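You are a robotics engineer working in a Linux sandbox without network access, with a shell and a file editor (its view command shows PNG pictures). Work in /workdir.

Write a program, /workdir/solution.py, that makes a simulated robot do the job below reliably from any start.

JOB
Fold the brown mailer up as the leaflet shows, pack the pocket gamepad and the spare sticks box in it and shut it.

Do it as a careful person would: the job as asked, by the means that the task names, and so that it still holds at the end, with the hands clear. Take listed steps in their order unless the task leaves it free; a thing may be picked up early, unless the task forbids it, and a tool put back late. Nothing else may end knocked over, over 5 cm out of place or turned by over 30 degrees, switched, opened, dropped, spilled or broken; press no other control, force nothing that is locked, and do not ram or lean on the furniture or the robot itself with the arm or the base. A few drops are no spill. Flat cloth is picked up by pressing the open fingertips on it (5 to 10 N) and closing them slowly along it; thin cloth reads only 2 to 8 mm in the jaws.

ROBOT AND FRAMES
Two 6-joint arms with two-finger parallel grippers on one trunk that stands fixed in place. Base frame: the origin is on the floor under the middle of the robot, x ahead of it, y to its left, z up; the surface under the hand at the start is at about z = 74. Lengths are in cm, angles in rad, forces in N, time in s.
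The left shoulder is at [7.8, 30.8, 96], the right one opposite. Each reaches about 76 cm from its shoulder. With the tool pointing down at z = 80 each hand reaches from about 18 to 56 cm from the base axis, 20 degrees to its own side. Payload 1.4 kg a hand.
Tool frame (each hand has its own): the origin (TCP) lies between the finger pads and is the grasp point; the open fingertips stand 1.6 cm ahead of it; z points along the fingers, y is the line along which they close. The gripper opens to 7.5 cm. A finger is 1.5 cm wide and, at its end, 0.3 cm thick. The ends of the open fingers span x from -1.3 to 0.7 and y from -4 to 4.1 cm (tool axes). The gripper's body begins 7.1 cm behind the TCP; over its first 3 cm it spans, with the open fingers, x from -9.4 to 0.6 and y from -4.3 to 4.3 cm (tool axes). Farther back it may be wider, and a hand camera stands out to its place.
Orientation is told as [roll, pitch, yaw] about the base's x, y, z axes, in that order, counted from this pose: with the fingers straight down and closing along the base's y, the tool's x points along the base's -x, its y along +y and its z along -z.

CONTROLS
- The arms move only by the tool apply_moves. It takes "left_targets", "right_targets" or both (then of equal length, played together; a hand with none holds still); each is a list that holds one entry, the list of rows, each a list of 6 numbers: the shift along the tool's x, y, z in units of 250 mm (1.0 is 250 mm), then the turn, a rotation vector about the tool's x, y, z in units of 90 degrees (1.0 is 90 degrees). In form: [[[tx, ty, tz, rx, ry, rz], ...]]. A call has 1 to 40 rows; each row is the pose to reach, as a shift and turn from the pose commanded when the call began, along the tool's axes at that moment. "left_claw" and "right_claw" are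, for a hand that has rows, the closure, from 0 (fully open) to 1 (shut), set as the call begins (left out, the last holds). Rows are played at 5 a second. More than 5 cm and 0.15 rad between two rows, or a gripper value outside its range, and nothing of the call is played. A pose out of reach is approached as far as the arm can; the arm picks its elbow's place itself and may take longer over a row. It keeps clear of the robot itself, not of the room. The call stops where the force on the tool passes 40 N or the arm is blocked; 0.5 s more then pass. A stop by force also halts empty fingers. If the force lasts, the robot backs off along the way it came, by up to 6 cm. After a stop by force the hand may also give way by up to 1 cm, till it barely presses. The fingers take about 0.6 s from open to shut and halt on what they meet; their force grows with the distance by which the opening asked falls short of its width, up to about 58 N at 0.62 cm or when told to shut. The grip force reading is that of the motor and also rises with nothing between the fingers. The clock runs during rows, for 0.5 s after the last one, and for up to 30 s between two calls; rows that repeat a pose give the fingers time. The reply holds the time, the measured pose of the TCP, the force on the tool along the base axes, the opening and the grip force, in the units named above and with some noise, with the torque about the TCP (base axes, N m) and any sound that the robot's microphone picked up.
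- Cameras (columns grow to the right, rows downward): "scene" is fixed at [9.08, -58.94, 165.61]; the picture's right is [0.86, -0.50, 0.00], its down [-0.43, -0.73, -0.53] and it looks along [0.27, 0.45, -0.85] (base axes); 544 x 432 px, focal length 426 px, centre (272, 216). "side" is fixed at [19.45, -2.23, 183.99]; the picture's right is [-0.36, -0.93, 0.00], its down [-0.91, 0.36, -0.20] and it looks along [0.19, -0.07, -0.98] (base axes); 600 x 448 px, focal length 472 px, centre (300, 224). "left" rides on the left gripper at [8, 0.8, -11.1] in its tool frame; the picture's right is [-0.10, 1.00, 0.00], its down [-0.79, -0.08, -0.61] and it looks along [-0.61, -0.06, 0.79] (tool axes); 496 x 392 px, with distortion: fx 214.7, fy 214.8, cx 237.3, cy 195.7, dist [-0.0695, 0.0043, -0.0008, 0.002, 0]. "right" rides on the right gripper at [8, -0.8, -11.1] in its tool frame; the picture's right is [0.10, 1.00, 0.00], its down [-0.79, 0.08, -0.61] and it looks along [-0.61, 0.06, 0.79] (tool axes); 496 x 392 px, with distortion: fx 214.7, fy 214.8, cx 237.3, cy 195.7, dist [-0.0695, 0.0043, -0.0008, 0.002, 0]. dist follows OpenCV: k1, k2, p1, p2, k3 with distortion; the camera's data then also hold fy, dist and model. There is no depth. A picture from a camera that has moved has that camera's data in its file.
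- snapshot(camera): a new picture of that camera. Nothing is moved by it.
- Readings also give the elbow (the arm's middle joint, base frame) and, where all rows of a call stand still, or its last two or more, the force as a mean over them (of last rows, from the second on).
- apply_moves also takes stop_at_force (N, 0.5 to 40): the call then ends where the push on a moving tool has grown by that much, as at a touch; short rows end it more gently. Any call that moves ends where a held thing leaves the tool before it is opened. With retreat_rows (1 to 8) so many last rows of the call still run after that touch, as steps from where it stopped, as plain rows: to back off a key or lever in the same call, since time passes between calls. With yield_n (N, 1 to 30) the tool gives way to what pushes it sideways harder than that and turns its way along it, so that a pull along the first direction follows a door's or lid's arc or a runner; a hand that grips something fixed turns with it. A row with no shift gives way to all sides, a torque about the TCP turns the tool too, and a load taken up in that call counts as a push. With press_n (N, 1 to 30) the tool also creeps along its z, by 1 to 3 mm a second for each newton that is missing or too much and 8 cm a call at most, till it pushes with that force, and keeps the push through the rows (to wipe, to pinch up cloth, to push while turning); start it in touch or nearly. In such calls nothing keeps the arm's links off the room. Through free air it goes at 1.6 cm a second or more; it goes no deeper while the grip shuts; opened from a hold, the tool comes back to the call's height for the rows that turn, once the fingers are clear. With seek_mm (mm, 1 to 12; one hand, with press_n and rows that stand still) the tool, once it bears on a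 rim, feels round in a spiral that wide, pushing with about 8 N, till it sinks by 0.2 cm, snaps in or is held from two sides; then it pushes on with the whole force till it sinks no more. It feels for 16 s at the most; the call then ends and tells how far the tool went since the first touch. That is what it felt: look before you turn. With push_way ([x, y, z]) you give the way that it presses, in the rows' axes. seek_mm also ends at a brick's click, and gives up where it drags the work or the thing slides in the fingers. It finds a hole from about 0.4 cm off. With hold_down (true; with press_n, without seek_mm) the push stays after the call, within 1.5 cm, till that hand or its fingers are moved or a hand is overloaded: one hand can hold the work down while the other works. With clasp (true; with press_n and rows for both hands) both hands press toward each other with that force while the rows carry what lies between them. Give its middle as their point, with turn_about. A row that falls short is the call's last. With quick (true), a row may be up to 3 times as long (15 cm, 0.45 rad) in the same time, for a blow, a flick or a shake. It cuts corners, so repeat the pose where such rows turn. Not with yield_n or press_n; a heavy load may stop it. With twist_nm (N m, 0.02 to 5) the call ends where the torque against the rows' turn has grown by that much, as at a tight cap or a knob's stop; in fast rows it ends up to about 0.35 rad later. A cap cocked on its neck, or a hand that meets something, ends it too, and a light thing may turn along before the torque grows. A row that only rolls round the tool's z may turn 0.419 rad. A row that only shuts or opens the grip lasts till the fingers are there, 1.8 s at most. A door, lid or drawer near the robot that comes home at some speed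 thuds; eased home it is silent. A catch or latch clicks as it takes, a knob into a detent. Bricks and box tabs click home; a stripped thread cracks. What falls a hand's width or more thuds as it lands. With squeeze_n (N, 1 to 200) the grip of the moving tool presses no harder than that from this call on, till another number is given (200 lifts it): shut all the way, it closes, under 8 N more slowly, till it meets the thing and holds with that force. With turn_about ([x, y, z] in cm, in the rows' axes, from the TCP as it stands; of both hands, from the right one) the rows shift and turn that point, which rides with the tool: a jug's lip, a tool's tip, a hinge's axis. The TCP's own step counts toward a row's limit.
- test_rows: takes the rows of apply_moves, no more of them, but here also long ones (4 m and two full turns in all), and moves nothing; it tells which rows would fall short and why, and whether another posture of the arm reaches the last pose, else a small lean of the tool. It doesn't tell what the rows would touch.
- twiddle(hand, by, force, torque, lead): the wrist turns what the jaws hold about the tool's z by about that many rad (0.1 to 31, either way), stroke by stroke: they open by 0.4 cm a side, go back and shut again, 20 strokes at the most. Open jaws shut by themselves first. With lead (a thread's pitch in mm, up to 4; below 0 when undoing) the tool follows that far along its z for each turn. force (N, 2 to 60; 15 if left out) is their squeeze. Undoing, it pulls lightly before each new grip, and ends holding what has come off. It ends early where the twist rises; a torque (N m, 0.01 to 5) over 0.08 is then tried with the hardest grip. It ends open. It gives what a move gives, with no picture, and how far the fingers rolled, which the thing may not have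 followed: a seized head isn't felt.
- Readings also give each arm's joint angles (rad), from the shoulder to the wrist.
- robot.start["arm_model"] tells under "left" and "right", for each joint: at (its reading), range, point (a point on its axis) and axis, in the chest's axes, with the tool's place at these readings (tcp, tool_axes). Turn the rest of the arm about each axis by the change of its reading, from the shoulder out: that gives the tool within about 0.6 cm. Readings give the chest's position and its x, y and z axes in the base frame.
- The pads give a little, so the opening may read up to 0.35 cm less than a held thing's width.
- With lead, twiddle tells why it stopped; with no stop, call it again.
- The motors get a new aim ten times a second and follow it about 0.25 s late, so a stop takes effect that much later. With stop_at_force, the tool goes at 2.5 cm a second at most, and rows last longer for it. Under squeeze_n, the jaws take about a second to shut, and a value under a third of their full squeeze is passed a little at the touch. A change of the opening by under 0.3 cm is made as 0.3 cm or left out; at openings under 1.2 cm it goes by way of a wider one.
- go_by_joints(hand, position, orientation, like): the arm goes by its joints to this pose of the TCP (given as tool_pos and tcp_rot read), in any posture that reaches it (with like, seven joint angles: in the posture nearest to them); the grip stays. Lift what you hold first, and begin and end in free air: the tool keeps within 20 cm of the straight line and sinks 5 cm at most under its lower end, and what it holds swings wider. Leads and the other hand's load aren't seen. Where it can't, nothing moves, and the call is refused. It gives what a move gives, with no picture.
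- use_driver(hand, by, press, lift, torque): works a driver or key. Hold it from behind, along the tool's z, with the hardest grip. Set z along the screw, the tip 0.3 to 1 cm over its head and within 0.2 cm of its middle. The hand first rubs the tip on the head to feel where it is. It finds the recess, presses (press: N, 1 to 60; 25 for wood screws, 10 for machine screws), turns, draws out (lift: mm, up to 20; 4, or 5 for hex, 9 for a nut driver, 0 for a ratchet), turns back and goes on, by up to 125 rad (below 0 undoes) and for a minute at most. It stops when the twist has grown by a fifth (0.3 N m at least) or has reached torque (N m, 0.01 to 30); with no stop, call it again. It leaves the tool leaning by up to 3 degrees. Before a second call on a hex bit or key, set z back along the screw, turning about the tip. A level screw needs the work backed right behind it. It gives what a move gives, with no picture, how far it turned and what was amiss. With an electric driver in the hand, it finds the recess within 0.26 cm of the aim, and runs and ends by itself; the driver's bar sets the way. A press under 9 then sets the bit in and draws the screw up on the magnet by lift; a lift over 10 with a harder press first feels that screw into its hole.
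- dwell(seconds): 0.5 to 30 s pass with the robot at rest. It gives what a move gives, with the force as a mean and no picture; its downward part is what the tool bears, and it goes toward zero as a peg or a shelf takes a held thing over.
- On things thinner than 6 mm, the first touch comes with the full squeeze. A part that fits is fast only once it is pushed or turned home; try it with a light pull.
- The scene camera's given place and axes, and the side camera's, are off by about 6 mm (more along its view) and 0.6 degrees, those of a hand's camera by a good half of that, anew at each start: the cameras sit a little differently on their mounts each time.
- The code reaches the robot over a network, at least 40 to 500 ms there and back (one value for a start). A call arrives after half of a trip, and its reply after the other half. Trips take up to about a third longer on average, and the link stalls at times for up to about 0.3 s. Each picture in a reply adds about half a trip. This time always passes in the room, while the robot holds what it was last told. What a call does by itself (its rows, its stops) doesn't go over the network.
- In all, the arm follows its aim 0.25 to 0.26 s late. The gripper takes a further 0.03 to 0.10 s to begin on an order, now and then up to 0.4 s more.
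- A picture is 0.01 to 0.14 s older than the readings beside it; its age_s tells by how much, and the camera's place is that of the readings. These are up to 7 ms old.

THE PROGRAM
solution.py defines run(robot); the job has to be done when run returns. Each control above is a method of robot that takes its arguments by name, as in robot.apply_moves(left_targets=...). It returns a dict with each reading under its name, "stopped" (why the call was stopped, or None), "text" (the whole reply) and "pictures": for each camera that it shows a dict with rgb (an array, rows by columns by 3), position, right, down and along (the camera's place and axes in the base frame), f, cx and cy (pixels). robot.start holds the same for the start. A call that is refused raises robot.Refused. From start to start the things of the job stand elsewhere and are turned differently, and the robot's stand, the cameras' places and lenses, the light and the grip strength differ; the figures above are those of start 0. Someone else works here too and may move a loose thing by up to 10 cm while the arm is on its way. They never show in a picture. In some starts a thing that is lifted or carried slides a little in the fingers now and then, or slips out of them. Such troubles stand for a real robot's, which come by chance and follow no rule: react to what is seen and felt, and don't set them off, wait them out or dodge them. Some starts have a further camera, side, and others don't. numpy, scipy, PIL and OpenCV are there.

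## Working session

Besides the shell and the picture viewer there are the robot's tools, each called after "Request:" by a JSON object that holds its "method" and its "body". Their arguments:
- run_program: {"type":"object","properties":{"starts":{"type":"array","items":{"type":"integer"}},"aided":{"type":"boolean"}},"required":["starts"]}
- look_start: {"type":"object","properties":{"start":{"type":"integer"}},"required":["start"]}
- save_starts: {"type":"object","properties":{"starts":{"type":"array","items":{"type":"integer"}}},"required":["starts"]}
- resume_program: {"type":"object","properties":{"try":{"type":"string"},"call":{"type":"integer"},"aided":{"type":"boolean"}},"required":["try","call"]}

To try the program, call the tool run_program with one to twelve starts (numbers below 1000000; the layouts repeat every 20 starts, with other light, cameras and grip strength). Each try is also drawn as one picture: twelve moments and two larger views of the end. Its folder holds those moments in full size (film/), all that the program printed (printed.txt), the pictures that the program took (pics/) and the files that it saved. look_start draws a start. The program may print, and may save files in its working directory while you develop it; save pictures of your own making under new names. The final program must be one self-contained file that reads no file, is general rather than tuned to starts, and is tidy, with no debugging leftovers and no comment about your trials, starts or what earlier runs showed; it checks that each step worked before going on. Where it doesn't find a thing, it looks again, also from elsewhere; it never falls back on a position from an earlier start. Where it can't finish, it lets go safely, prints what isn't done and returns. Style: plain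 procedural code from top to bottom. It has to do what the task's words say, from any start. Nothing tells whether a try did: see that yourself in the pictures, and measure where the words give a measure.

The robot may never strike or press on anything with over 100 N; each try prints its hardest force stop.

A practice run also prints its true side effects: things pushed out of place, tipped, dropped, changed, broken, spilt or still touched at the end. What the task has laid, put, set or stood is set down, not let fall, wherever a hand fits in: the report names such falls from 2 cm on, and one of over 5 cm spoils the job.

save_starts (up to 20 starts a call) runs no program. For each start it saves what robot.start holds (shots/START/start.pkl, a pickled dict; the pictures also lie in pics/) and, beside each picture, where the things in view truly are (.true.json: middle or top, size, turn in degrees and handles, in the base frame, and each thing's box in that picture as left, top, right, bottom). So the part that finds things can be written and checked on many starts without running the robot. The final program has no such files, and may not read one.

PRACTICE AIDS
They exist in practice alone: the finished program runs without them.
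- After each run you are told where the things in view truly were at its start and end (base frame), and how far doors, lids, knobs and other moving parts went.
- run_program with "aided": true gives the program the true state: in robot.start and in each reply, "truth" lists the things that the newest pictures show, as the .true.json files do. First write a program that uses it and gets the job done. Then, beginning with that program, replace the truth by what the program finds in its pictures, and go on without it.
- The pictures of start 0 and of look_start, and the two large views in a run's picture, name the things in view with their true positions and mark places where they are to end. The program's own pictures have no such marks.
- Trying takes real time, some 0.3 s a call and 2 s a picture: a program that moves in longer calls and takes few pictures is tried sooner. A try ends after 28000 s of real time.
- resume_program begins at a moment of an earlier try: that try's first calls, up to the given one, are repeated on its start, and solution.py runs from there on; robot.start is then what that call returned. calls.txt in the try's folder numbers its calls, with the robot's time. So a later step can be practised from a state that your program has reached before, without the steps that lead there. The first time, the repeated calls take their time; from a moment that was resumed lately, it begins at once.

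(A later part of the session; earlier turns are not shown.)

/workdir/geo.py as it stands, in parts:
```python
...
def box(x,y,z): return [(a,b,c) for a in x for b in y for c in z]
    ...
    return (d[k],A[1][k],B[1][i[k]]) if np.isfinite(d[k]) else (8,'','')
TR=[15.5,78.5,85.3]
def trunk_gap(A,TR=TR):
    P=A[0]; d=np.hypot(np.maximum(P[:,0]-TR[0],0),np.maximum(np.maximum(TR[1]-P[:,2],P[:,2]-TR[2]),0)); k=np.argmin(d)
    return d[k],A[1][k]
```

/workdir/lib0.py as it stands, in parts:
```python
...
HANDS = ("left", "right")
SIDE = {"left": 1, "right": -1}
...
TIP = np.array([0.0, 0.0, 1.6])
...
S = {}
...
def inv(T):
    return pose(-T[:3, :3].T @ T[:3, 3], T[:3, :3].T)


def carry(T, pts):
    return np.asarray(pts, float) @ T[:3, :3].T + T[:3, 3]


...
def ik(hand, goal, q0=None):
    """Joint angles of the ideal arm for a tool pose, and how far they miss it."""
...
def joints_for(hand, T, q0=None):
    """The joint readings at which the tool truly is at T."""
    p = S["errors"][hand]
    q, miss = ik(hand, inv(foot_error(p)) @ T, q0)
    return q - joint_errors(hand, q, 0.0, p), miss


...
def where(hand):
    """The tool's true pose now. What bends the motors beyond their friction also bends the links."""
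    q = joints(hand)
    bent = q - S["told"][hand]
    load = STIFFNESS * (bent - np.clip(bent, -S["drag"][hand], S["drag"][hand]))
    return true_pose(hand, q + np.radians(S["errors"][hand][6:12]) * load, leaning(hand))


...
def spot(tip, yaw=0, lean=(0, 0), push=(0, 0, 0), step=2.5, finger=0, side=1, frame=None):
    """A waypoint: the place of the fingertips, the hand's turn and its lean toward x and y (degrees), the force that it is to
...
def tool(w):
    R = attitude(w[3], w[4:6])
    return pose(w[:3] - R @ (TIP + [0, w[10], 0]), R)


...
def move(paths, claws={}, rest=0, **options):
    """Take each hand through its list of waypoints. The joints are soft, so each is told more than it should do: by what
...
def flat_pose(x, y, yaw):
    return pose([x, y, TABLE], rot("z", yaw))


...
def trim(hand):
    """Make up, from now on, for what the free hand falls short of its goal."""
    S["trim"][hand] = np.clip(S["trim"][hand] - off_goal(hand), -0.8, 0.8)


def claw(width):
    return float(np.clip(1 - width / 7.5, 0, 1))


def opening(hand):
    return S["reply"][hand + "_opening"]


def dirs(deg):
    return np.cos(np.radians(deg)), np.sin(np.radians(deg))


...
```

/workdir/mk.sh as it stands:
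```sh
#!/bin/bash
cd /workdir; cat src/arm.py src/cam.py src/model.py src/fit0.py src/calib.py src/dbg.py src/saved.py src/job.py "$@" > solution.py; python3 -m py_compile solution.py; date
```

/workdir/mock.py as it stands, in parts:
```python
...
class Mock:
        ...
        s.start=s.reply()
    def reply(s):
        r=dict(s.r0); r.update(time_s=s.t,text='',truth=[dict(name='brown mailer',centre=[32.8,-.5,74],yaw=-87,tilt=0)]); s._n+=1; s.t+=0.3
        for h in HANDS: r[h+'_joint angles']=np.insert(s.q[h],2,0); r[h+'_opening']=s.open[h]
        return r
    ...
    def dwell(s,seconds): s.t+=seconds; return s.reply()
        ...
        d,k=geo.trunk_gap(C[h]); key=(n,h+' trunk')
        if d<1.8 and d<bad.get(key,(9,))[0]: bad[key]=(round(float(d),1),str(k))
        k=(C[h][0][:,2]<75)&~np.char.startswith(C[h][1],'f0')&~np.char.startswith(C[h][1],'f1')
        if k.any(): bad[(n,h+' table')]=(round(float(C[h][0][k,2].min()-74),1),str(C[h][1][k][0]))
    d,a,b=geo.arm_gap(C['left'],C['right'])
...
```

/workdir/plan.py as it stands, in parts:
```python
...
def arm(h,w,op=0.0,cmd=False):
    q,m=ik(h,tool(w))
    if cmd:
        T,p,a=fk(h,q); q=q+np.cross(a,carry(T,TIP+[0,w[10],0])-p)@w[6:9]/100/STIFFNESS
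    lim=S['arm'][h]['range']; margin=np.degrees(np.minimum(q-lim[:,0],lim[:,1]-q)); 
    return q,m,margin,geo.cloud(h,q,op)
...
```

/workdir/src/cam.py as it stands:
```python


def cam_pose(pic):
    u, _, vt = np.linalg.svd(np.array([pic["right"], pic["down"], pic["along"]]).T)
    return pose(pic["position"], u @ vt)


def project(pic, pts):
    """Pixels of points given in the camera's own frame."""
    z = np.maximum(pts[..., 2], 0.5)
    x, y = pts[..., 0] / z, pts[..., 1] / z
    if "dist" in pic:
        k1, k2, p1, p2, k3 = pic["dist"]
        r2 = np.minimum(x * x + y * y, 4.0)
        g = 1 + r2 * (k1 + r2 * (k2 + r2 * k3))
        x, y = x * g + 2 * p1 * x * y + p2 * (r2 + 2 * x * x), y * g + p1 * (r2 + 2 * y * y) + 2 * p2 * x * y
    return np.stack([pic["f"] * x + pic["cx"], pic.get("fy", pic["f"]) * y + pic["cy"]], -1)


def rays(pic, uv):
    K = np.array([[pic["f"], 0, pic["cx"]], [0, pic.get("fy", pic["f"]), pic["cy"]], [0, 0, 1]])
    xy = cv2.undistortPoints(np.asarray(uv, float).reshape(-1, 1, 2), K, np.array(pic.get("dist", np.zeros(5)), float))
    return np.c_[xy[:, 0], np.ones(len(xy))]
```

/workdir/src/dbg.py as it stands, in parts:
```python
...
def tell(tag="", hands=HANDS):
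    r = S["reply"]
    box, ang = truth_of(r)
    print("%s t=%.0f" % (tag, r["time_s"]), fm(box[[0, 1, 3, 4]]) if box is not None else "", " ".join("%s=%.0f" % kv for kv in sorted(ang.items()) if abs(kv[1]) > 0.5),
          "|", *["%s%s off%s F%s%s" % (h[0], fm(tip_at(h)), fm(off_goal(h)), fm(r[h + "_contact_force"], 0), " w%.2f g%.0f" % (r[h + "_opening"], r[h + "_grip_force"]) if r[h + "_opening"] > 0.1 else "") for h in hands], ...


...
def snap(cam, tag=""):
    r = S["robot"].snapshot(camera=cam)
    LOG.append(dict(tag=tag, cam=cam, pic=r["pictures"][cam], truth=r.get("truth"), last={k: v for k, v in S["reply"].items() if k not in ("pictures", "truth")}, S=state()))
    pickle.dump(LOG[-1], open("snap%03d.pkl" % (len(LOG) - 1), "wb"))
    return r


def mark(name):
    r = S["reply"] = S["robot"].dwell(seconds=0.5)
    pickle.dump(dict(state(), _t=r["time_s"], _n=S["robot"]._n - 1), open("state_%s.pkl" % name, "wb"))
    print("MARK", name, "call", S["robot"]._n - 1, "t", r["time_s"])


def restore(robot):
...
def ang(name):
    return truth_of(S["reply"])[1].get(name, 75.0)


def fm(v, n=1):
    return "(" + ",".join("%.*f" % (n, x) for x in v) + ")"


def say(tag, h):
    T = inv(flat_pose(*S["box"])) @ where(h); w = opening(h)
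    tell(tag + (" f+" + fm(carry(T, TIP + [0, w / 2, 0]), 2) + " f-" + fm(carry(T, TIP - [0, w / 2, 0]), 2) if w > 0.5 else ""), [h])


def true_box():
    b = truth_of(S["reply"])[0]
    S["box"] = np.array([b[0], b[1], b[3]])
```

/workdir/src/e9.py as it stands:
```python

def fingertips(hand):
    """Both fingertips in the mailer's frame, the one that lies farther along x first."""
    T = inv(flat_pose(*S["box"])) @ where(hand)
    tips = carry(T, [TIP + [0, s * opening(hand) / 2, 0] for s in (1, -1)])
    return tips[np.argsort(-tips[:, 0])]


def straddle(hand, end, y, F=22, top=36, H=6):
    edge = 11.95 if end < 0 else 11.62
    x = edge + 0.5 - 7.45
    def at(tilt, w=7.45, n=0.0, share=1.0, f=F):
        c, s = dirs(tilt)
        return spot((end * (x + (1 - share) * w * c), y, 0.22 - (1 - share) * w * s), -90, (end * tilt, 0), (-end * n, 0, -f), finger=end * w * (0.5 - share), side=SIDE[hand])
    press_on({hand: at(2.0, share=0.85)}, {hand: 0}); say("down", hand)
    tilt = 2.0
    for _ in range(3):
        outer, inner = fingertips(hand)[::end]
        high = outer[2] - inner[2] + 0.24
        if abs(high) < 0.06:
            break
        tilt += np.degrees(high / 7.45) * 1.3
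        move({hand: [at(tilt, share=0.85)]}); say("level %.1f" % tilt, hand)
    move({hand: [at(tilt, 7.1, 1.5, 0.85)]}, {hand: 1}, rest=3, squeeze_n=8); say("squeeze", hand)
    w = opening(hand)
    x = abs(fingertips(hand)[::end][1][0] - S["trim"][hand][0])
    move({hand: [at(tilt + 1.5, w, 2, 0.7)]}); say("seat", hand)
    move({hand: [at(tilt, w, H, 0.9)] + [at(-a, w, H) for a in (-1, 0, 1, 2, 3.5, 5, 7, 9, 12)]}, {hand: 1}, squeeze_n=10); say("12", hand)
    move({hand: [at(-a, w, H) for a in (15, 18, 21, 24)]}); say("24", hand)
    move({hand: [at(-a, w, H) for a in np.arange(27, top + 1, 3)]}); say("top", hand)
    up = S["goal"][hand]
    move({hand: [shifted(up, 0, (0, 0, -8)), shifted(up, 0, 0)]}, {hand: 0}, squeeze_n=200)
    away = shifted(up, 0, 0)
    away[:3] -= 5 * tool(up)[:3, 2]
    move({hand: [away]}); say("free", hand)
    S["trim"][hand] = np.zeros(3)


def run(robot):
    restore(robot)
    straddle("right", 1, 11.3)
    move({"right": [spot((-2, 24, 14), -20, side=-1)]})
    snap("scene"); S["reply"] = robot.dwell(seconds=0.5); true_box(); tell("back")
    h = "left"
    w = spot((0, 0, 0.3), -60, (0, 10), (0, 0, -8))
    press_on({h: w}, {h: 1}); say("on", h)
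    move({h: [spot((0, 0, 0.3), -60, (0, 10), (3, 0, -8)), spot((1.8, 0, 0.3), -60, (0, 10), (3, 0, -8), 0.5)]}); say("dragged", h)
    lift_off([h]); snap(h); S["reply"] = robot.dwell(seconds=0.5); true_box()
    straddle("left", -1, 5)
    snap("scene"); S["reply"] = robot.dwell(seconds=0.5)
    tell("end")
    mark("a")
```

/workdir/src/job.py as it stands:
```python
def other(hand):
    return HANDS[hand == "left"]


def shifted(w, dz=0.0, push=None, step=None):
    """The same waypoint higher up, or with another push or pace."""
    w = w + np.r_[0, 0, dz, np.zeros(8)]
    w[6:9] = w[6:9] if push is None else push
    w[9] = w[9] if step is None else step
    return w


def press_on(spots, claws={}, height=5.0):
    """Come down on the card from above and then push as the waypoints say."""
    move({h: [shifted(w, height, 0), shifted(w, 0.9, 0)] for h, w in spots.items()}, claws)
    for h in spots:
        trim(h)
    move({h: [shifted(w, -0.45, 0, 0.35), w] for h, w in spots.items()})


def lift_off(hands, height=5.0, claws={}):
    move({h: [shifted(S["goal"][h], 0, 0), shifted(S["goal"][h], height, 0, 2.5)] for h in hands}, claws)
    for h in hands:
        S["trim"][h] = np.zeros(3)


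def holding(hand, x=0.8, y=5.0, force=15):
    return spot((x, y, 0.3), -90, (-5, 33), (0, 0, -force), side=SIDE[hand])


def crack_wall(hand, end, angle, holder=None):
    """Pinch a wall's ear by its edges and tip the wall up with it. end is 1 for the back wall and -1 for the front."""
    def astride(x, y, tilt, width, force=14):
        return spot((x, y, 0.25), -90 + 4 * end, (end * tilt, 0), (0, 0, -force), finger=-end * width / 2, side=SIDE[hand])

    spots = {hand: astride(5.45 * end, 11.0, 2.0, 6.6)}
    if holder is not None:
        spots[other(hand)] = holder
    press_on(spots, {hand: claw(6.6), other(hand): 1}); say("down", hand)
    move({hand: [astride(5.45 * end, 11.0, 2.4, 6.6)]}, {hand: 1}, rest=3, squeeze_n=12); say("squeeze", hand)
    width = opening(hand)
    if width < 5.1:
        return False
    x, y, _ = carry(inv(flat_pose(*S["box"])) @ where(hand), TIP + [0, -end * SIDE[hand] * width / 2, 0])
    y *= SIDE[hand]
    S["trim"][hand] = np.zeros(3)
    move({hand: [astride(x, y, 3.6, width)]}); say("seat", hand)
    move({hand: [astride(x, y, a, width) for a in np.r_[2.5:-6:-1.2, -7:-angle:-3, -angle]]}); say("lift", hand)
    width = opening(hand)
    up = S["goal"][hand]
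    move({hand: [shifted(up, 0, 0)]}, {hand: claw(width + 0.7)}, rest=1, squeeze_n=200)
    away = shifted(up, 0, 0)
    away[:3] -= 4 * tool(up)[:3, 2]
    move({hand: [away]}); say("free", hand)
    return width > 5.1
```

```bash
cd /workdir && python3 - <<'EOF'
s=open('src/job.py').read()
s=s[:s.index("def crack_wall")]
s+='''def fingertips(hand):
    """Both fingertips in the mailer's frame."""
    T = inv(flat_pose(*S["box"])) @ where(hand)
    return carry(T, [TIP + [0, s * opening(hand) / 2, 0] for s in (1, -1)])


def let_go(hand, back=5.0, width=7.5):
    """Stop pushing, open the fingers and draw them back along their length."""
    w = S["goal"][hand]
    move({hand: [shifted(w, 0, w[6:9] / 3), shifted(w, 0, 0)]}, {hand: claw(width)}, squeeze_n=200)
    away = shifted(w, 0, 0, 2.5)
    away[:3] -= back * tool(w)[:3, 2]
    move({hand: [away]})
    S["trim"][hand] = np.zeros(3)


def crack_wall(hand, end, y, top=36):
    """Stand one finger on the card and catch a wall's edge with the other, then tip the hand, and the wall with it.
    end is 1 for the back wall and -1 for the front."""
    x = (11.95 if y < 9 else 11.62) + 0.5 - 7.45

    def astride(tilt, width=7.45, inward=0.0, share=1.0):
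        c, s = dirs(tilt)
        out = (1 - share) * width
        return spot((end * (x + out * c), y, 0.22 - out * s), -90, (end * tilt, 0), (-end * inward, 0, -21),
                    finger=end * (out - width / 2), side=SIDE[hand])

    def tips():
        return sorted(fingertips(hand), key=lambda p: abs(p[0]))

    tilt = 1.6
    press_on({hand: astride(tilt, share=0.85)}, {hand: 0}); say("down", hand)
    for _ in range(3):
        inner, outer = tips()
        high = outer[2] - inner[2] + 0.26
        if abs(high) < 0.06:
            break
        tilt += 10 * high
        move({hand: [astride(tilt, share=0.85)]}); say("level %.1f" % tilt, hand)
    move({hand: [astride(tilt, 7.1, 1.5, 0.85)]}, {hand: 1}, rest=3, squeeze_n=8); say("squeeze", hand)
    width = opening(hand)
    if width > 6.2:
        x = abs(tips()[0][0] - S["trim"][hand][0])
        angles = np.r_[-1:3, 3.5, 5, 7, 9:top + 1:3]
        move({hand: [astride(tilt + 1.5, width, 2, 0.7)] * 2 + [astride(tilt, width, 6, 0.9)] + [astride(-a, width, 6) for a in angles]},
             {hand: 1}, squeeze_n=10); say("top", hand)
    held = opening(hand) > 5.6
    let_go(hand)
    return held


def behind_wing(hand, angle, depth, push=(0, 0), step=2.5, width=7.5, out=0.0, y=9.85):
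    """The far finger behind the far edge of the lid's wing, depth below it; push is along the lid and across it."""
    c, s = dirs(angle)
    along, across = push
    return spot((5.66 + (16.32 + out) * c, y, (16.32 + out) * s - depth), -87, (4, 0),
                (-along * c - across * s, -0.3 * along, -along * s + across * c), step, width / 2, SIDE[hand])


def raise_lid(hand):
    at = lambda *a, **k: behind_wing(hand, *a, **k)
    press_on({other(hand): holding(other(hand), 0.8, 2.0), hand: shifted(at(0, 0.05, out=0.5), 0, (0, 0, -7))}, {hand: 0, other(hand): 1}); say("down", hand)
    move({hand: [at(0, 0.05, (3, -6), 0.2), at(0, 0.05, (7, -5))]}, rest=1); say("push", hand)
    move({hand: [at(0, 0, (6, 0.5)), at(2, 0, (6, 1), 0.3), at(6, 0, (6, 1.2), 0.6), at(14, 0, (6, 1.2), 1.2)]}); say("14", hand)
    move({hand: [at(a, 0, (5, 1.2)) for a in (22, 30, 38, 46)]}); say("46", hand)
    move({hand: [at(54, 1, (2, 2)), at(62, 2, (1, 1.5)), at(70, 3, (0, 1.3)), at(80, 3.3, (0, 1.3)), at(92, 3.5, (0, 1.3))]}); say("92", hand)
    move({hand: [at(80, 3.3), at(66, 3), at(52, 2.5), at(40, 2), at(40, -3)]}); say("free", hand)
    S["trim"][hand] = np.zeros(3)


def slide(target, force=7.0):
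    """Press a finger on each side of the mailer and draw it to (x, y, yaw)."""
    def on(hand, frame, push=(0, 0, 0), step=1.5):
        w = spot((0, 12.5, 0.3), step=step, side=SIDE[hand], frame=frame)
        w[3:9] = np.r_[-60 * SIDE[hand], 0, 8 * SIDE[hand], push]
        return w

    press_on({h: on(h, S["box"], (0, 0, -force)) for h in HANDS}, {h: 1 for h in HANDS})
    first = np.array([carry(where(h), TIP)[:2] for h in HANDS])
    start = S["box"]
    for _ in range(3):
        now = S["box"]
        paths = {h: [] for h in HANDS}
        for h in HANDS:
            for t in (0, 0.25, 0.5, 0.75, 1):
                way = on(h, now + (t + 0.1) * (target - now))[:2] - on(h, now + t * (target - now))[:2]
                paths[h].append(on(h, now + t * (target - now), np.r_[0.42 * force * way / max(np.linalg.norm(way), 0.05), -force]))
        move(paths, rest=1)
        tips = np.array([carry(where(h), TIP)[:2] for h in HANDS])
        turn = np.degrees(np.angle(complex(*(tips[0] - tips[1])) / complex(*(first[0] - first[1]))))
        S["box"] = start + np.r_[tips.mean(0) - first.mean(0), turn]; tell("slid " + fm(S["box"]))
        if np.all(np.abs(S["box"] - target) < [0.6, 1.0, 2.0]):
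            break
    move({h: [on(h, S["box"], (0, 0, -force))] for h in HANDS})
    lift_off(HANDS)
'''
open('src/job.py','w').write(s)
open('src/e10.py','w').write('''

def run(robot):
    restore(robot)
    raise_lid("right")
    lift_off(["left"])
    move({"right": [spot((8, 20, 16), -70, side=-1), spot((0, 16, 8), -60, side=-1)]}, {"right": 1})
    snap("right"); S["reply"] = robot.dwell(seconds=0.5); tell("up")
    mark("up")
    if ang("back") < 30:
        return
    true_box()
    slide(np.array([36.5, -1, 0]))
    snap("scene")
    tell("end")
    mark("a")
''')
EOF
sed -i 's/^TR=\[15.5,78.5,85.3\]/TR=[16.0,78.5,85.3]/' geo.py; ./mk.sh src/e10.py && python3 mock.py
```

```text
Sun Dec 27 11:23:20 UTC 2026
Traceback (most recent call last):
  File "/workdir/mock.py", line 37, in <module>
    with contextlib.redirect_stdout(buf): P.run(m)
                                          ~~~~~^^^
  File "/workdir/solution.py", line 684, in run
    raise_lid("right")
    ~~~~~~~~~^^^^^^^^^
  File "/workdir/solution.py", line 646, in raise_lid
    press_on({other(hand): holding(other(hand), 0.8, 2.0), hand: shifted(at(0, 0.05, out=0.5), 0, (0, 0, -7))}, {hand: 0, other(hand): 1}); say("down", hand)
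    ~~~~~~~~^^^^^^^^^^^^^^^^^^^^^^^^^^^^^^^^^^^^^^^^^^^^^^^^^^^^^^^^^^^^^^^^^^^^^^^^^^^^^^^^^^^^^^^^^^^^^^^^^^^^^^^^^^^^^^^^^^^^^^^^^^^^^^
  File "/workdir/solution.py", line 569, in press_on
    move({h: [shifted(w, height, 0), shifted(w, 0.9, 0)] for h, w in spots.items()}, claws)
    ~~~~^^^^^^^^^^^^^^^^^^^^^^^^^^^^^^^^^^^^^^^^^^^^^^^^^^^^^^^^^^^^^^^^^^^^^^^^^^^^^^^^^^^
  File "/workdir/solution.py", line 246, in move
    raise GiveUp("the %s hand can't reach %s" % (h, goal[:3].round()))
solution.GiveUp: the right hand can't reach [ 55. -10.  79.]
```

```bash
cd /workdir && cat src/arm.py src/cam.py src/model.py src/fit0.py src/calib.py > lib0.py && cat > t/p2.py <<'EOF'
import sys; sys.path.insert(0,'/workdir')
from plan import *
for yb in (-6,0,6):
  for lx,ly in ((4,0),(0,0),(-4,0),(0,10),(0,20)):
    out=[]
    for z in (0,1.5,5):
        best=None
        for x in np.arange(26,40,0.5):
            S['box']=np.array([x,yb,0.])
            q,m=ik('right',tool(spot((22.5,9.85,z),-87,(lx,ly),finger=3.75,side=-1)))
            if m<0.02 and q[2]>0.75: best=x; qq=q
        out.append(best)
    print(yb,lx,ly,out,np.round(qq,2))
print(S['arm']['right']['range'])
EOF
python3 t/p2.py
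```

```text
-6 4 0 [np.float64(33.5), np.float64(33.0), np.float64(32.5)] [ 0.4  1.1  0.8  1.3  1.5 -1.1]
-6 0 0 [np.float64(35.0), np.float64(35.0), np.float64(34.5)] [ 0.4  1.1  0.8  1.2  1.6 -1.1]
-6 -4 0 [np.float64(37.0), np.float64(37.0), np.float64(36.5)] [ 0.4  1.1  0.8  1.2  1.6 -1.1]
-6 0 10 [np.float64(36.5), np.float64(36.5), np.float64(36.0)] [ 0.3  1.1  0.8  1.2  1.4 -1.2]
-6 0 20 [np.float64(38.0), np.float64(37.5), np.float64(37.0)] [ 0.2  1.1  0.8  1.1  1.2 -1.3]
0 4 0 [np.float64(30.5), np.float64(30.5), np.float64(30.0)] [ 0.5  1.1  0.8  1.3  1.5 -1. ]
0 0 0 [np.float64(32.5), np.float64(32.0), np.float64(31.5)] [ 0.5  1.1  0.8  1.2  1.6 -1. ]
0 -4 0 [np.float64(34.0), np.float64(34.0), np.float64(33.5)] [ 0.5  1.1  0.8  1.2  1.6 -1. ]
0 0 10 [np.float64(34.5), np.float64(34.5), np.float64(33.5)] [ 0.4  1.1  0.8  1.1  1.4 -1.1]
0 0 20 [np.float64(36.0), np.float64(36.0), np.float64(35.5)] [ 0.4  1.1  0.8  1.1  1.2 -1.1]
6 4 0 [np.float64(26.5), np.float64(26.5), np.float64(26.0)] [ 0.7  1.1  0.8  1.3  1.5 -0.9]
6 0 0 [np.float64(28.5), np.float64(28.5), np.float64(27.5)] [ 0.7  1.1  0.8  1.2  1.6 -0.9]
6 -4 0 [np.float64(30.5), np.float64(30.0), np.float64(29.5)] [ 0.6  1.1  0.8  1.2  1.6 -0.9]
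6 0 10 [np.float64(31.5), np.float64(31.5), np.float64(30.5)] [ 0.6  1.1  0.8  1.1  1.4 -0.9]
6 0 20 [np.float64(34.0), np.float64(34.0), np.float64(33.0)] [ 0.5  1.1  0.8  1.1  1.3 -1. ]
[[-2.6  3. ]
 [-1.5  2.1]
 [ 0.   3.1]
 [-1.5  1.5]
 [ 0.   3.1]
 [-2.1  2.1]]
```

```bash
cd /workdir && python3 - <<'EOF'
s=open('src/job.py').read()
a=s.index("def behind_wing"); b=s.index("def raise_lid")
s=s[:a]+'''def behind_wing(hand, angle, depth, push=(0, 0), step=2.5, width=7.5, out=0.0, y=9.85):
    """The far finger behind the far edge of the lid's wing, depth below it; push is along the lid and across it."""
    c, s = dirs(angle)
    along, across = push
    low = max(0, 1 - angle / 70)
    return spot((5.66 + (16.15 + out) * c, y, (16.15 + out) * s - depth), -90 + 22 * low, (3 - 3 * low, 4 + 5.5 * low),
                (-along * c - across * s, -0.3 * along, -along * s + across * c), step, width / 2, SIDE[hand])


'''+s[b:]
open('src/job.py','w').write(s)
EOF
./mk.sh src/e10.py && python3 mock.py
```

```text
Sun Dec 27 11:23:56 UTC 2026
mock ok: time 41 calls 23
left min [ 0.25  0.08  1.55 -0.08  1.26 -0.68] max [0.75 0.85 2.25 0.92 1.53 0.13]
right min [ 0.23  0.15  0.49  0.43  1.27 -1.1 ] max [0.65 1.39 2.03 1.46 1.55 0.13]
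```

Request:
{"method": "resume_program", "body": {"try": "005_start12", "call": 41, "aided": true}}

```text
start 12: the program ran to its end; ended at 70 s after 12 calls; force stops 0; side effects: none; picture: runs/032_start12/film.png
truly, at the start (base frame, cm): brown mailer middle [32.8, -0.5, 74.1], turned -87.0 degrees; pocket gamepad middle [43.8, 21.8, 74.8], turned -158.0 degrees; brown mailer inside top [33.2, -0.5, 74.3], turned -87.0 degrees; spare sticks box middle [45.4, -32.0, 75.0], turned -119.0 degrees; brown mailer right wall top middle [33.5, -17.0, 74.1], turned to 0.0 degrees (shut 90.0, open 0.0); brown mailer right inner wall middle [33.6, -20.4, 74.1], turned to 0.0 degrees (shut 90.0, open 0.0); brown mailer left wall top middle [32.0, 15.9, 74.1], turned to 0.0 degrees (shut 90.0, open 0.0); brown mailer right outer wall middle [33.3, -13.5, 74.1], turned to -0.0 degrees (shut 90.0, open 0.0); brown mailer left inner wall middle [31.9, 19.4, 74.1], turned to 0.0 degrees (shut 90.0, open 0.0); brown mailer left outer wall middle [32.2, 12.5, 74.1], turned to -0.0 degrees (shut 90.0, open 0.0); brown mailer left back ear middle [40.9, 11.8, 74.1], turned to 0.0 degrees (shut 90.0, open 0.0); brown mailer right back ear middle [41.9, -12.1, 74.1], turned to 0.0 degrees (shut 90.0, open 0.0); brown mailer right front ear middle [24.6, -12.9, 74.1], turned to -0.0 degrees (shut 90.0, open 0.0); brown mailer left front ear middle [23.6, 11.1, 74.1], turned to -0.0 degrees (shut 90.0, open 0.0); brown mailer left lid wing middle [49.8, 11.3, 74.1], turned to 0.0 degrees (shut 90.0, open 0.0); brown mailer right lid wing middle [50.7, -10.8, 74.1], turned to 0.0 degrees (shut 90.0, open 0.0)
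truly, at the end (base frame, cm): brown mailer middle [32.9, -0.7, 74.1], turned -87.0 degrees; pocket gamepad middle [43.8, 21.8, 74.8], turned -158.0 degrees; brown mailer inside top [33.3, -0.7, 74.3], turned -87.0 degrees; spare sticks box middle [45.4, -32.0, 75.0], turned -119.0 degrees; brown mailer right wall top middle [33.7, -17.2, 74.2], turned to -0.0 degrees (shut 90.0, open 0.0); brown mailer right outer wall middle [33.5, -13.7, 74.2], turned to 0.0 degrees (shut 90.0, open 0.0); brown mailer right inner wall middle [33.8, -20.6, 74.2], turned to -0.0 degrees (shut 90.0, open 0.0); brown mailer back wall middle [41.7, -0.3, 74.2], turned to 0.2 degrees (shut 90.0, open 0.0); brown mailer front wall middle [24.2, -1.1, 74.2], turned to 0.0 degrees (shut 90.0, open 0.0); brown mailer left outer wall middle [32.4, 12.3, 74.2], turned to 0.0 degrees (shut 90.0, open 0.0); brown mailer right front ear middle [24.8, -13.1, 74.2], turned to 0.0 degrees (shut 90.0, open 0.0); brown mailer right back ear middle [42.1, -12.3, 74.2], turned to 0.0 degrees (shut 90.0, open 0.0); brown mailer left back ear middle [41.1, 11.7, 74.2], turned to 0.0 degrees (shut 90.0, open 0.0); brown mailer left front ear middle [23.8, 10.9, 74.2], turned to 0.0 degrees (shut 90.0, open 0.0); brown mailer left wall top middle [32.2, 15.8, 74.2], turned to -0.0 degrees (shut 90.0, open 0.0); brown mailer lid middle [50.4, 0.1, 74.2], turned to -0.3 degrees (shut 90.0, open 0.0)
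truly, parts that move: brown mailer right wall top turns from 90 (shut) to 0 (open) degrees: 0 at the start, 0 to 0 on the way, -0 at the end; brown mailer right inner wall turns from 90 (shut) to 0 (open) degrees: 0 at the start, 0 to 0 on the way, -0 at the end; brown mailer left wall top turns from 90 (shut) to 0 (open) degrees: 0 at the start, 0 to 0 on the way, -0 at the end; brown mailer right outer wall turns from 90 (shut) to 0 (open) degrees: -0 at the start, -0 to -0 on the way, 0 at the end; brown mailer left inner wall turns from 90 (shut) to 0 (open) degrees: 0 at the start, 0 to 0 on the way, -0 at the end; brown mailer left outer wall turns from 90 (shut) to 0 (open) degrees: -0 at the start, -0 to -0 on the way, 0 at the end; brown mailer left back ear turns from 90 (shut) to 0 (open) degrees: 0 at the start, 0 to 0 on the way, 0 at the end; brown mailer right back ear turns from 90 (shut) to 0 (open) degrees: 0 at the start, 0 to 0 on the way, 0 at the end
down f+(15.47,-6.80,0.66) f-(22.42,-9.55,0.20) t=50 (32.9,-0.7,3.0,0.0)  | r(22.4,-9.6,0.2) off(0.1,0.3,0.2) F(6,2,10) w7.49 g0
push f+(15.39,-6.79,0.57) f-(22.35,-9.53,0.21) t=53 (32.9,-0.7,3.0,0.0)  | r(22.4,-9.5,0.2) off(0.5,0.3,0.3) F(1,-4,8) w7.49 g1
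14 f+(9.33,-6.88,4.30) f-(16.33,-8.97,2.66) t=55 (32.9,-0.7,3.0,0.0) wingR=1 | r(16.3,-9.0,2.7) off(-5.0,0.7,-1.3) F(-1,-0,-1) w7.49 g0
46 f+(5.71,-8.15,11.43) f-(12.96,-9.13,9.81) t=57 (32.9,-0.7,3.0,0.0) wingR=1 | r(13.0,-9.1,9.8) off(-3.9,0.6,-1.8) F(3,1,-0) w7.49 g0
92 f+(-3.30,-10.01,13.51) f-(4.16,-10.04,12.78) t=59 (32.9,-0.7,3.0,0.0)  | r(4.2,-10.0,12.8) off(-0.9,-0.2,0.1) F(-1,-0,-1) w7.49 g0
free f+(11.01,-8.31,14.17) f-(18.40,-9.51,13.85) t=62 (32.9,-0.7,3.0,0.0) wingR=1 | r(18.4,-9.5,13.9) off(0.4,0.4,0.5) F(-0,1,0) w7.49 g0
up t=69 (32.9,-0.7,3.0,0.0)  | l(1.1,1.8,5.4) off(0.3,-0.2,0.1) F(0,-1,-2) r(-0.1,-15.8,7.9) off(-0.1,0.2,-0.1) F(3,1,-1)
MARK up call 12 t 70.1
```

```bash
cd /workdir && python3 - <<'EOF'
s=open('src/job.py').read()
a=s.index("def behind_wing"); b=s.index("def slide")
s=s[:a]+'''def behind_wing(hand, angle, depth, push=(0, 0), step=2.5, width=7.5, out=0.0, y=9.85):
    """The far finger behind the far edge of the lid's wing, depth below it; push is along the lid and across it."""
    c, s = dirs(angle)
    along, across = push
    low = np.clip((80 - angle) / 65, 0, 1)
    return spot((5.66 + (16.15 + out) * c, y, (16.15 + out) * s - depth), -90 + 10 * low, (3 + 3 * low, 4 + 12 * low),
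                (-along * c - across * s, -0.3 * along, -along * s + across * c), step, width / 2, SIDE[hand])


def raise_lid(hand, start=11):
    at = lambda *a, **k: behind_wing(hand, *a, **k)
    press_on({other(hand): holding(other(hand), 0.8, 2.0, 12)}, {other(hand): 1})
    move({hand: [at(start + 18, 0, out=1.5), at(start, -0.5, out=1.0)]}, {hand: 0})
    trim(hand); say("over", hand)
    move({hand: [at(start, 1.5, out=1.0, step=0.8), at(start, 1.5, out=0.3, step=0.5)]}); say("down", hand)
    move({hand: [at(start, 1.5, (3.5, 0)), at(start + 4, 1.5, (3.5, 1.2), 0.6), at(start + 12, 1.5, (3.5, 1.2), 1.2)]}); say("begun", hand)
    move({hand: [at(a, 1.6, (2.5, 1.2)) for a in (32, 40, 48)]}); say("48", hand)
    move({hand: [at(56, 2, (1, 1.5)), at(64, 2.5, (0, 1.5)), at(72, 3, (0, 1.3)), at(82, 3.3, (0, 1.3)), at(94, 3.5, (0, 1.3))]}); say("94", hand)
    move({hand: [at(80, 3.3), at(66, 3), at(52, 2.5), at(40, 2), at(40, -4)]}); say("free", hand)
    S["trim"][hand] = np.zeros(3)


'''+s[b:]
open('src/job.py','w').write(s)
s=open('src/e10.py').read()
s=s.replace('''    raise_lid("right")
''','''    print(crack_wall("right", 1, 11.3, 33))
    move({"right": [spot((8, 14, 13), -80, (0, 10), side=-1)]})
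    mark("cracked")
    raise_lid("right")
''')
open('src/e10.py','w').write(s)
EOF
sed -i 's/s.open\[h\]=7.5\*(1-a\[h+._claw.\]) if a.get(.squeeze_n.,200)>100 or a\[h+._claw.\]<1 else getattr(P,.MOCK_W.,5.6)/s.open[h]=7.5*(1-a[h+"_claw"]) if a.get("squeeze_n",200)>100 or a[h+"_claw"]<1 else getattr(P,"MOCK_W",7.0)/' mock.py; grep -c 'MOCK_W",7.0' mock.py; ./mk.sh src/e10.py && python3 mock.py | grep -v table
cat > t/p2.py <<'EOF'
import sys; sys.path.insert(0,'/workdir')
from plan import *
for yb in (-8,0,8):
  for xb in (24.5,26,28,30):
    S['box']=np.array([xb,yb,0.]); out=[]
    for a in (24,30,36,42):
        w=spot((4.6,11.3,0.22),-90,(-a,0),(-6,0,-21),finger=-3.4,side=-1)
        q,m,mg,A=arm('right',w,6.8,True); d=geo.trunk_gap(A); d0=geo.trunk_gap(arm('right',w,6.8)[3]); out.append('%.1f/%.1f %s J%d %.0f'%(d[0],d0[0],d[1],mg.argmin(),mg.min()))
    print(yb,xb,out)
EOF
python3 t/p2.py
```

```text
1
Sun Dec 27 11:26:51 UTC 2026
7.22,-4.44) f-(-3.96,-17.04,-3.69) t=14 (32.8,-0.5,3.0,0.0)  | r(-10.9,-17.2,-4.4) off(-12.3,-6.4,-4.7) F(1,0,1) w7.00 g0
True
MARK cracked call 10 t 19.79999999999998
over f+(14.96,-8.93,4.50) f-(22.25,-10.17,3.25) t=28 (32.8,-0.5,3.0,0.0)  | r(22.3,-10.2,3.3) off(-0.2,-0.3,-0.5) F(1,0,1) w7.50 g0

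-8 24.5 ['0.0/7.6 f2+1 J2 21', '0.0/6.3 plate J2 17', '0.0/4.6 plate J2 13', '0.0/2.8 plate J2 9']
-8 26 ['0.5/9.1 f2+1 J2 24', '0.3/7.6 f2+1 J2 19', '0.0/5.8 plate J2 15', '0.0/4.0 plate J2 11']
-8 28 ['2.0/11.1 f2+1 J2 27', '1.1/9.4 f2+1 J2 22', '1.4/7.4 plate J2 18', '0.2/5.4 motor J2 14']
-8 30 ['3.5/13.0 f2+1 J2 31', '2.5/11.1 f2+1 J2 26', '2.3/9.1 f2+1 J2 21', '1.5/6.9 motor J2 16']
0 24.5 ['0.8/7.6 f2+1 J2 37', '1.1/6.3 f2+1 J2 33', '0.1/4.6 motor J2 29', '0.0/2.8 motor J2 27']
0 26 ['1.9/9.1 f2+1 J2 39', '1.6/7.6 f2+1 J2 35', '1.1/5.8 motor J2 31', '0.0/4.0 motor J2 28']
0 28 ['3.4/11.1 f2+1 J2 42', '2.9/9.4 f2+1 J2 37', '2.5/7.4 motor J2 33', '0.9/5.4 motor J2 30']
0 30 ['5.0/13.0 f2+1 J2 45', '4.3/11.1 f2+1 J2 40', '4.0/9.1 motor J2 36', '2.2/6.9 motor J2 32']
8 24.5 ['2.2/7.6 f2+1 J2 55', '1.6/6.3 motor J2 52', '0.0/4.6 motor J2 49', '0.0/2.8 motor J2 46']
8 26 ['3.1/9.1 f2+1 J2 57', '2.8/7.6 motor J2 53', '1.1/5.8 motor J2 50', '0.0/4.0 motor J2 47']
8 28 ['4.6/11.1 f2+1 J2 60', '4.3/9.4 f2+1 J2 56', '2.6/7.4 motor J2 52', '0.7/5.4 motor J2 49']
8 30 ['6.1/13.0 f2+1 J3 63', '5.7/11.1 f2+1 J2 58', '4.1/9.1 motor J2 54', '2.1/6.9 motor J2 51']Traceback (most recent call last):
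  File "/workdir/mock.py", line 37, in <module>
    with contextlib.redirect_stdout(buf): P.run(m)
                                          ~~~~~^^^
  File "/workdir/solution.py", line 690, in run
    raise_lid("right")
    ~~~~~~~~~^^^^^^^^^
  File "/workdir/solution.py", line 650, in raise_lid
    move({hand: [at(start, 1.5, out=1.0, step=0.8), at(start, 1.5, out=0.3, step=0.5)]}); say("down", hand)
    ~~~~^^^^^^^^^^^^^^^^^^^^^^^^^^^^^^^^^^^^^^^^^^^^^^^^^^^^^^^^^^^^^^^^^^^^^^^^^^^^^^^^
  File "/workdir/solution.py", line 246, in move
    raise GiveUp("the %s hand can't reach %s" % (h, goal[:3].round()))
solution.GiveUp: the right hand can't reach [ 55. -10.  76.]
```

```bash
cd /workdir && python3 - <<'EOF'
s=open('mock.py').read()
s=s.replace("""r[h+'_joint angles']=np.insert(s.q[h],2,0)""","""r[h+'_joint angles']=np.insert(joints_for(h,tool(S['goal'][h]),S['aim'][h])[0] if np.any(S['goal'][h][6:9]) else s.q[h],2,0)""")
s=s.replace("truth=[dict(name='brown mailer',centre=[32.8,-.5,74],yaw=-87,tilt=0)]","truth=[dict(name='brown mailer',centre=[*s.box()[:2],74],yaw=s.box()[2]-90,tilt=0)]")
s=s.replace("    def reply(s):","    def box(s):\n        B=S['box']\n        return B if np.shape(B)==(3,) else [B[0,3],B[1,3],np.degrees(np.arctan2(B[1,0],B[0,0]))]\n    def reply(s):")
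s=s.replace("if np.any(S['goal'][h][6:9])","if np.shape(S['goal'][h])==(11,) and np.any(S['goal'][h][6:9])")
s=s.replace("if d<1.8 and d<bad","if d<1.4 and d<bad")
s=s.replace("if k.any(): bad","if k.any() and len(sys.argv)>1: bad")
open('mock.py','w').write(s)
s=open('src/e10.py').read()
s=s.replace('''    print(crack_wall(''','''    slide(np.array([30, -2.5, -2]))
    snap("left"); S["reply"] = robot.dwell(seconds=0.5); tell("slid"); true_box()
    move({"left": [spot((0, 16, 9), -60)]})
    print(crack_wall(''')
open('src/e10.py','w').write(s)
EOF
./mk.sh src/e10.py && python3 mock.py
```

```text
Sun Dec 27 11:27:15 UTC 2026
mock ok: time 66 calls 38
left min [ 0.24  0.09  1.75 -0.08  1.26 -0.68] max [0.82 0.73 2.24 0.93 1.62 0.14]
right min [ 0.24  0.1   1.01 -0.08  1.19 -1.07] max [0.82 1.04 2.45 1.31 1.98 0.12]
```

Request:
{"method": "resume_program", "body": {"try": "005_start12", "call": 41, "aided": true}}

```text
start 12: the program ran to its end; ended at 105 s after 30 calls; force stops 0; side effects: none; picture: runs/033_start12/film.png
truly, at the start (base frame, cm): brown mailer middle [32.8, -0.5, 74.1], turned -87.0 degrees; pocket gamepad middle [43.8, 21.8, 74.8], turned -158.0 degrees; brown mailer inside top [33.2, -0.5, 74.3], turned -87.0 degrees; spare sticks box middle [45.4, -32.0, 75.0], turned -119.0 degrees; brown mailer right wall top middle [33.5, -17.0, 74.1], turned to 0.0 degrees (shut 90.0, open 0.0); brown mailer right inner wall middle [33.6, -20.4, 74.1], turned to 0.0 degrees (shut 90.0, open 0.0); brown mailer left wall top middle [32.0, 15.9, 74.1], turned to 0.0 degrees (shut 90.0, open 0.0); brown mailer right outer wall middle [33.3, -13.5, 74.1], turned to -0.0 degrees (shut 90.0, open 0.0); brown mailer left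 inner wall middle [31.9, 19.4, 74.1], turned to 0.0 degrees (shut 90.0, open 0.0); brown mailer left outer wall middle [32.2, 12.5, 74.1], turned to -0.0 degrees (shut 90.0, open 0.0); brown mailer left back ear middle [40.9, 11.8, 74.1], turned to 0.0 degrees (shut 90.0, open 0.0); brown mailer right back ear middle [41.9, -12.1, 74.1], turned to 0.0 degrees (shut 90.0, open 0.0); brown mailer right front ear middle [24.6, -12.9, 74.1], turned to -0.0 degrees (shut 90.0, open 0.0); brown mailer left front ear middle [23.6, 11.1, 74.1], turned to -0.0 degrees (shut 90.0, open 0.0); brown mailer left lid wing middle [49.8, 11.3, 74.1], turned to 0.0 degrees (shut 90.0, open 0.0); brown mailer right lid wing middle [50.7, -10.8, 74.1], turned to 0.0 degrees (shut 90.0, open 0.0)
truly, at the end (base frame, cm): brown mailer middle [31.5, -2.0, 74.2], turned -90.0 degrees; pocket gamepad middle [43.8, 21.8, 74.8], turned -158.0 degrees; brown mailer inside top [31.9, -2.0, 74.3], turned -90.0 degrees; spare sticks box middle [45.4, -32.0, 75.0], turned -119.0 degrees; brown mailer back wall middle [39.9, -2.0, 75.7], turned to 29.5 degrees (shut 90.0, open 0.0); brown mailer right wall top middle [31.6, -18.5, 74.2], turned to 0.3 degrees (shut 90.0, open 0.0); brown mailer right outer wall middle [31.5, -15.0, 74.2], turned to 0.0 degrees (shut 90.0, open 0.0); brown mailer right inner wall middle [31.6, -21.9, 74.2], turned to -0.0 degrees (shut 90.0, open 0.0); brown mailer left outer wall middle [31.4, 11.0, 74.2], turned to 0.1 degrees (shut 90.0, open 0.0); brown mailer right back ear middle [39.8, -14.0, 75.6], turned to -0.3 degrees (shut 90.0, open 0.0); brown mailer front wall middle [22.7, -2.1, 74.2], turned to 0.1 degrees (shut 90.0, open 0.0); brown mailer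 left back ear middle [39.7, 10.0, 75.6], turned to 0.0 degrees (shut 90.0, open 0.0); brown mailer right front ear middle [22.9, -14.1, 74.2], turned to 1.0 degrees (shut 90.0, open 0.0); brown mailer left front ear middle [22.7, 9.9, 74.2], turned to 0.0 degrees (shut 90.0, open 0.0); brown mailer left wall top middle [31.4, 14.5, 74.2], turned to 0.3 degrees (shut 90.0, open 0.0); brown mailer lid middle [47.4, -1.9, 80.0], turned to 0.6 degrees (shut 90.0, open 0.0)
truly, parts that move: brown mailer right wall top turns from 90 (shut) to 0 (open) degrees: 0 at the start, 0 to 0.4 on the way, 0.3 at the end; brown mailer right inner wall turns from 90 (shut) to 0 (open) degrees: 0 at the start, 0 to 0 on the way, -0 at the end; brown mailer left wall top turns from 90 (shut) to 0 (open) degrees: 0 at the start, 0 to 0.3 on the way, 0.3 at the end; brown mailer right outer wall turns from 90 (shut) to 0 (open) degrees: -0 at the start, -0 to 1.1 on the way, 0 at the end; brown mailer left inner wall turns from 90 (shut) to 0 (open) degrees: 0 at the start, 0 to 0 on the way, -0 at the end; brown mailer left outer wall turns from 90 (shut) to 0 (open) degrees: -0 at the start, -0 to 0.1 on the way, 0.1 at the end; brown mailer left back ear turns from 90 (shut) to 0 (open) degrees: 0 at the start, 0 to 0 on the way, 0 at the end; brown mailer right back ear turns from 90 (shut) to 0 (open) degrees: 0 at the start, -0.5 to 11 on the way, -0.3 at the end
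slid (30.6,-2.0,-0.3) t=52 (31.2,-1.8,0.0,0.0)  | l(-0.3,12.5,0.4) off(-0.0,0.5,0.1) F(3,2,5) r(-0.2,-12.6,0.5) off(0.8,0.4,0.2) F(3,1,8)
slid (30.5,-2.0,-0.4) t=54 (31.2,-1.8,0.0,0.0)  | l(-0.3,12.5,0.3) off(-0.1,0.5,0.0) F(-1,5,11) r(-0.2,-12.6,0.4) off(0.7,0.4,0.1) F(6,1,8)
slid t=58 (31.2,-1.8,0.0,0.0)  | l(0.3,12.5,5.3) off(0.3,-0.0,-0.0) F(-1,-0,-2) r(0.3,-12.3,5.3) off(0.3,0.2,-0.0) F(-0,0,-2)
down f+(4.24,-11.37,0.14) f-(11.69,-11.34,-0.16) t=65 (31.2,-1.8,0.0,0.0)  | r(5.4,-11.4,0.1) off(-0.4,-0.1,-0.1) F(2,2,31) w7.46 g0
squeeze f+(4.45,-11.40,0.07) f-(11.17,-11.41,-0.21) t=67 (31.3,-1.8,0.0,0.0)  | r(5.3,-11.4,0.0) off(-0.4,-0.1,-0.2) F(3,2,28) w6.73 g11
top f+(4.68,-11.42,0.27) f-(9.88,-11.48,3.83) t=72 (31.3,-1.8,0.0,1.0) back=39 backR=11 outerR=1 | r(4.5,-11.4,0.1) off(0.1,-0.1,-0.1) F(8,1,23) w6.30 g10
True
MARK cracked call 17 t 78.7
over f+(15.01,-8.65,4.89) f-(22.33,-9.78,3.76) t=86 (31.4,-2.0,0.0,0.0) back=10 lid=-2 | r(22.3,-9.8,3.8) off(-0.2,0.1,-0.0) F(-7,-2,-1) w7.49 g0
down f+(14.83,-8.80,2.36) f-(22.16,-9.92,1.27) t=88 (31.4,-2.0,0.0,0.0) back=10 lid=-2 | r(22.2,-9.9,1.3) off(0.4,-0.1,-0.4) F(6,1,-1) w7.49 g0
begun f+(13.83,-8.95,5.92) f-(21.20,-10.00,5.10) t=90 (31.4,-2.0,0.0,0.0) back=21 lid=2 | r(21.2,-10.0,5.1) off(0.7,-0.2,0.3) F(13,1,1) w7.49 g1
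48 f+(10.61,-9.48,10.57) f-(18.06,-10.17,10.23) t=91 (31.4,-2.0,0.0,0.0) back=40 lid=4 tuck=-12 | r(18.1,-10.2,10.2) off(1.6,-0.3,-0.2) F(9,-0,1) w7.49 g1
94 f+(1.18,-10.38,14.95) f-(8.61,-10.49,15.89) t=94 (31.4,-2.0,0.0,0.0) back=74 lid=8 tuck=-10 wingR=18 | r(8.6,-10.5,15.9) off(4.1,-0.6,3.3) F(7,-4,9) w7.49 g1
free f+(10.74,-9.51,14.96) f-(18.15,-10.25,14.15) t=96 (31.4,-2.0,0.0,0.0) back=30 lid=1 tuck=-4 wingR=5 | r(18.2,-10.2,14.1) off(0.1,-0.4,-0.2) F(-1,0,-2) w7.49 g0
up t=103 (31.5,-2.0,0.0,0.0) back=30 frontR=1 lid=1 | l(1.2,1.8,5.4) off(0.4,-0.2,0.1) F(0,0,-2) r(-0.4,-15.8,7.9) off(-0.4,0.2,-0.1) F(3,2,-2)
MARK up call 30 t 104.6
```

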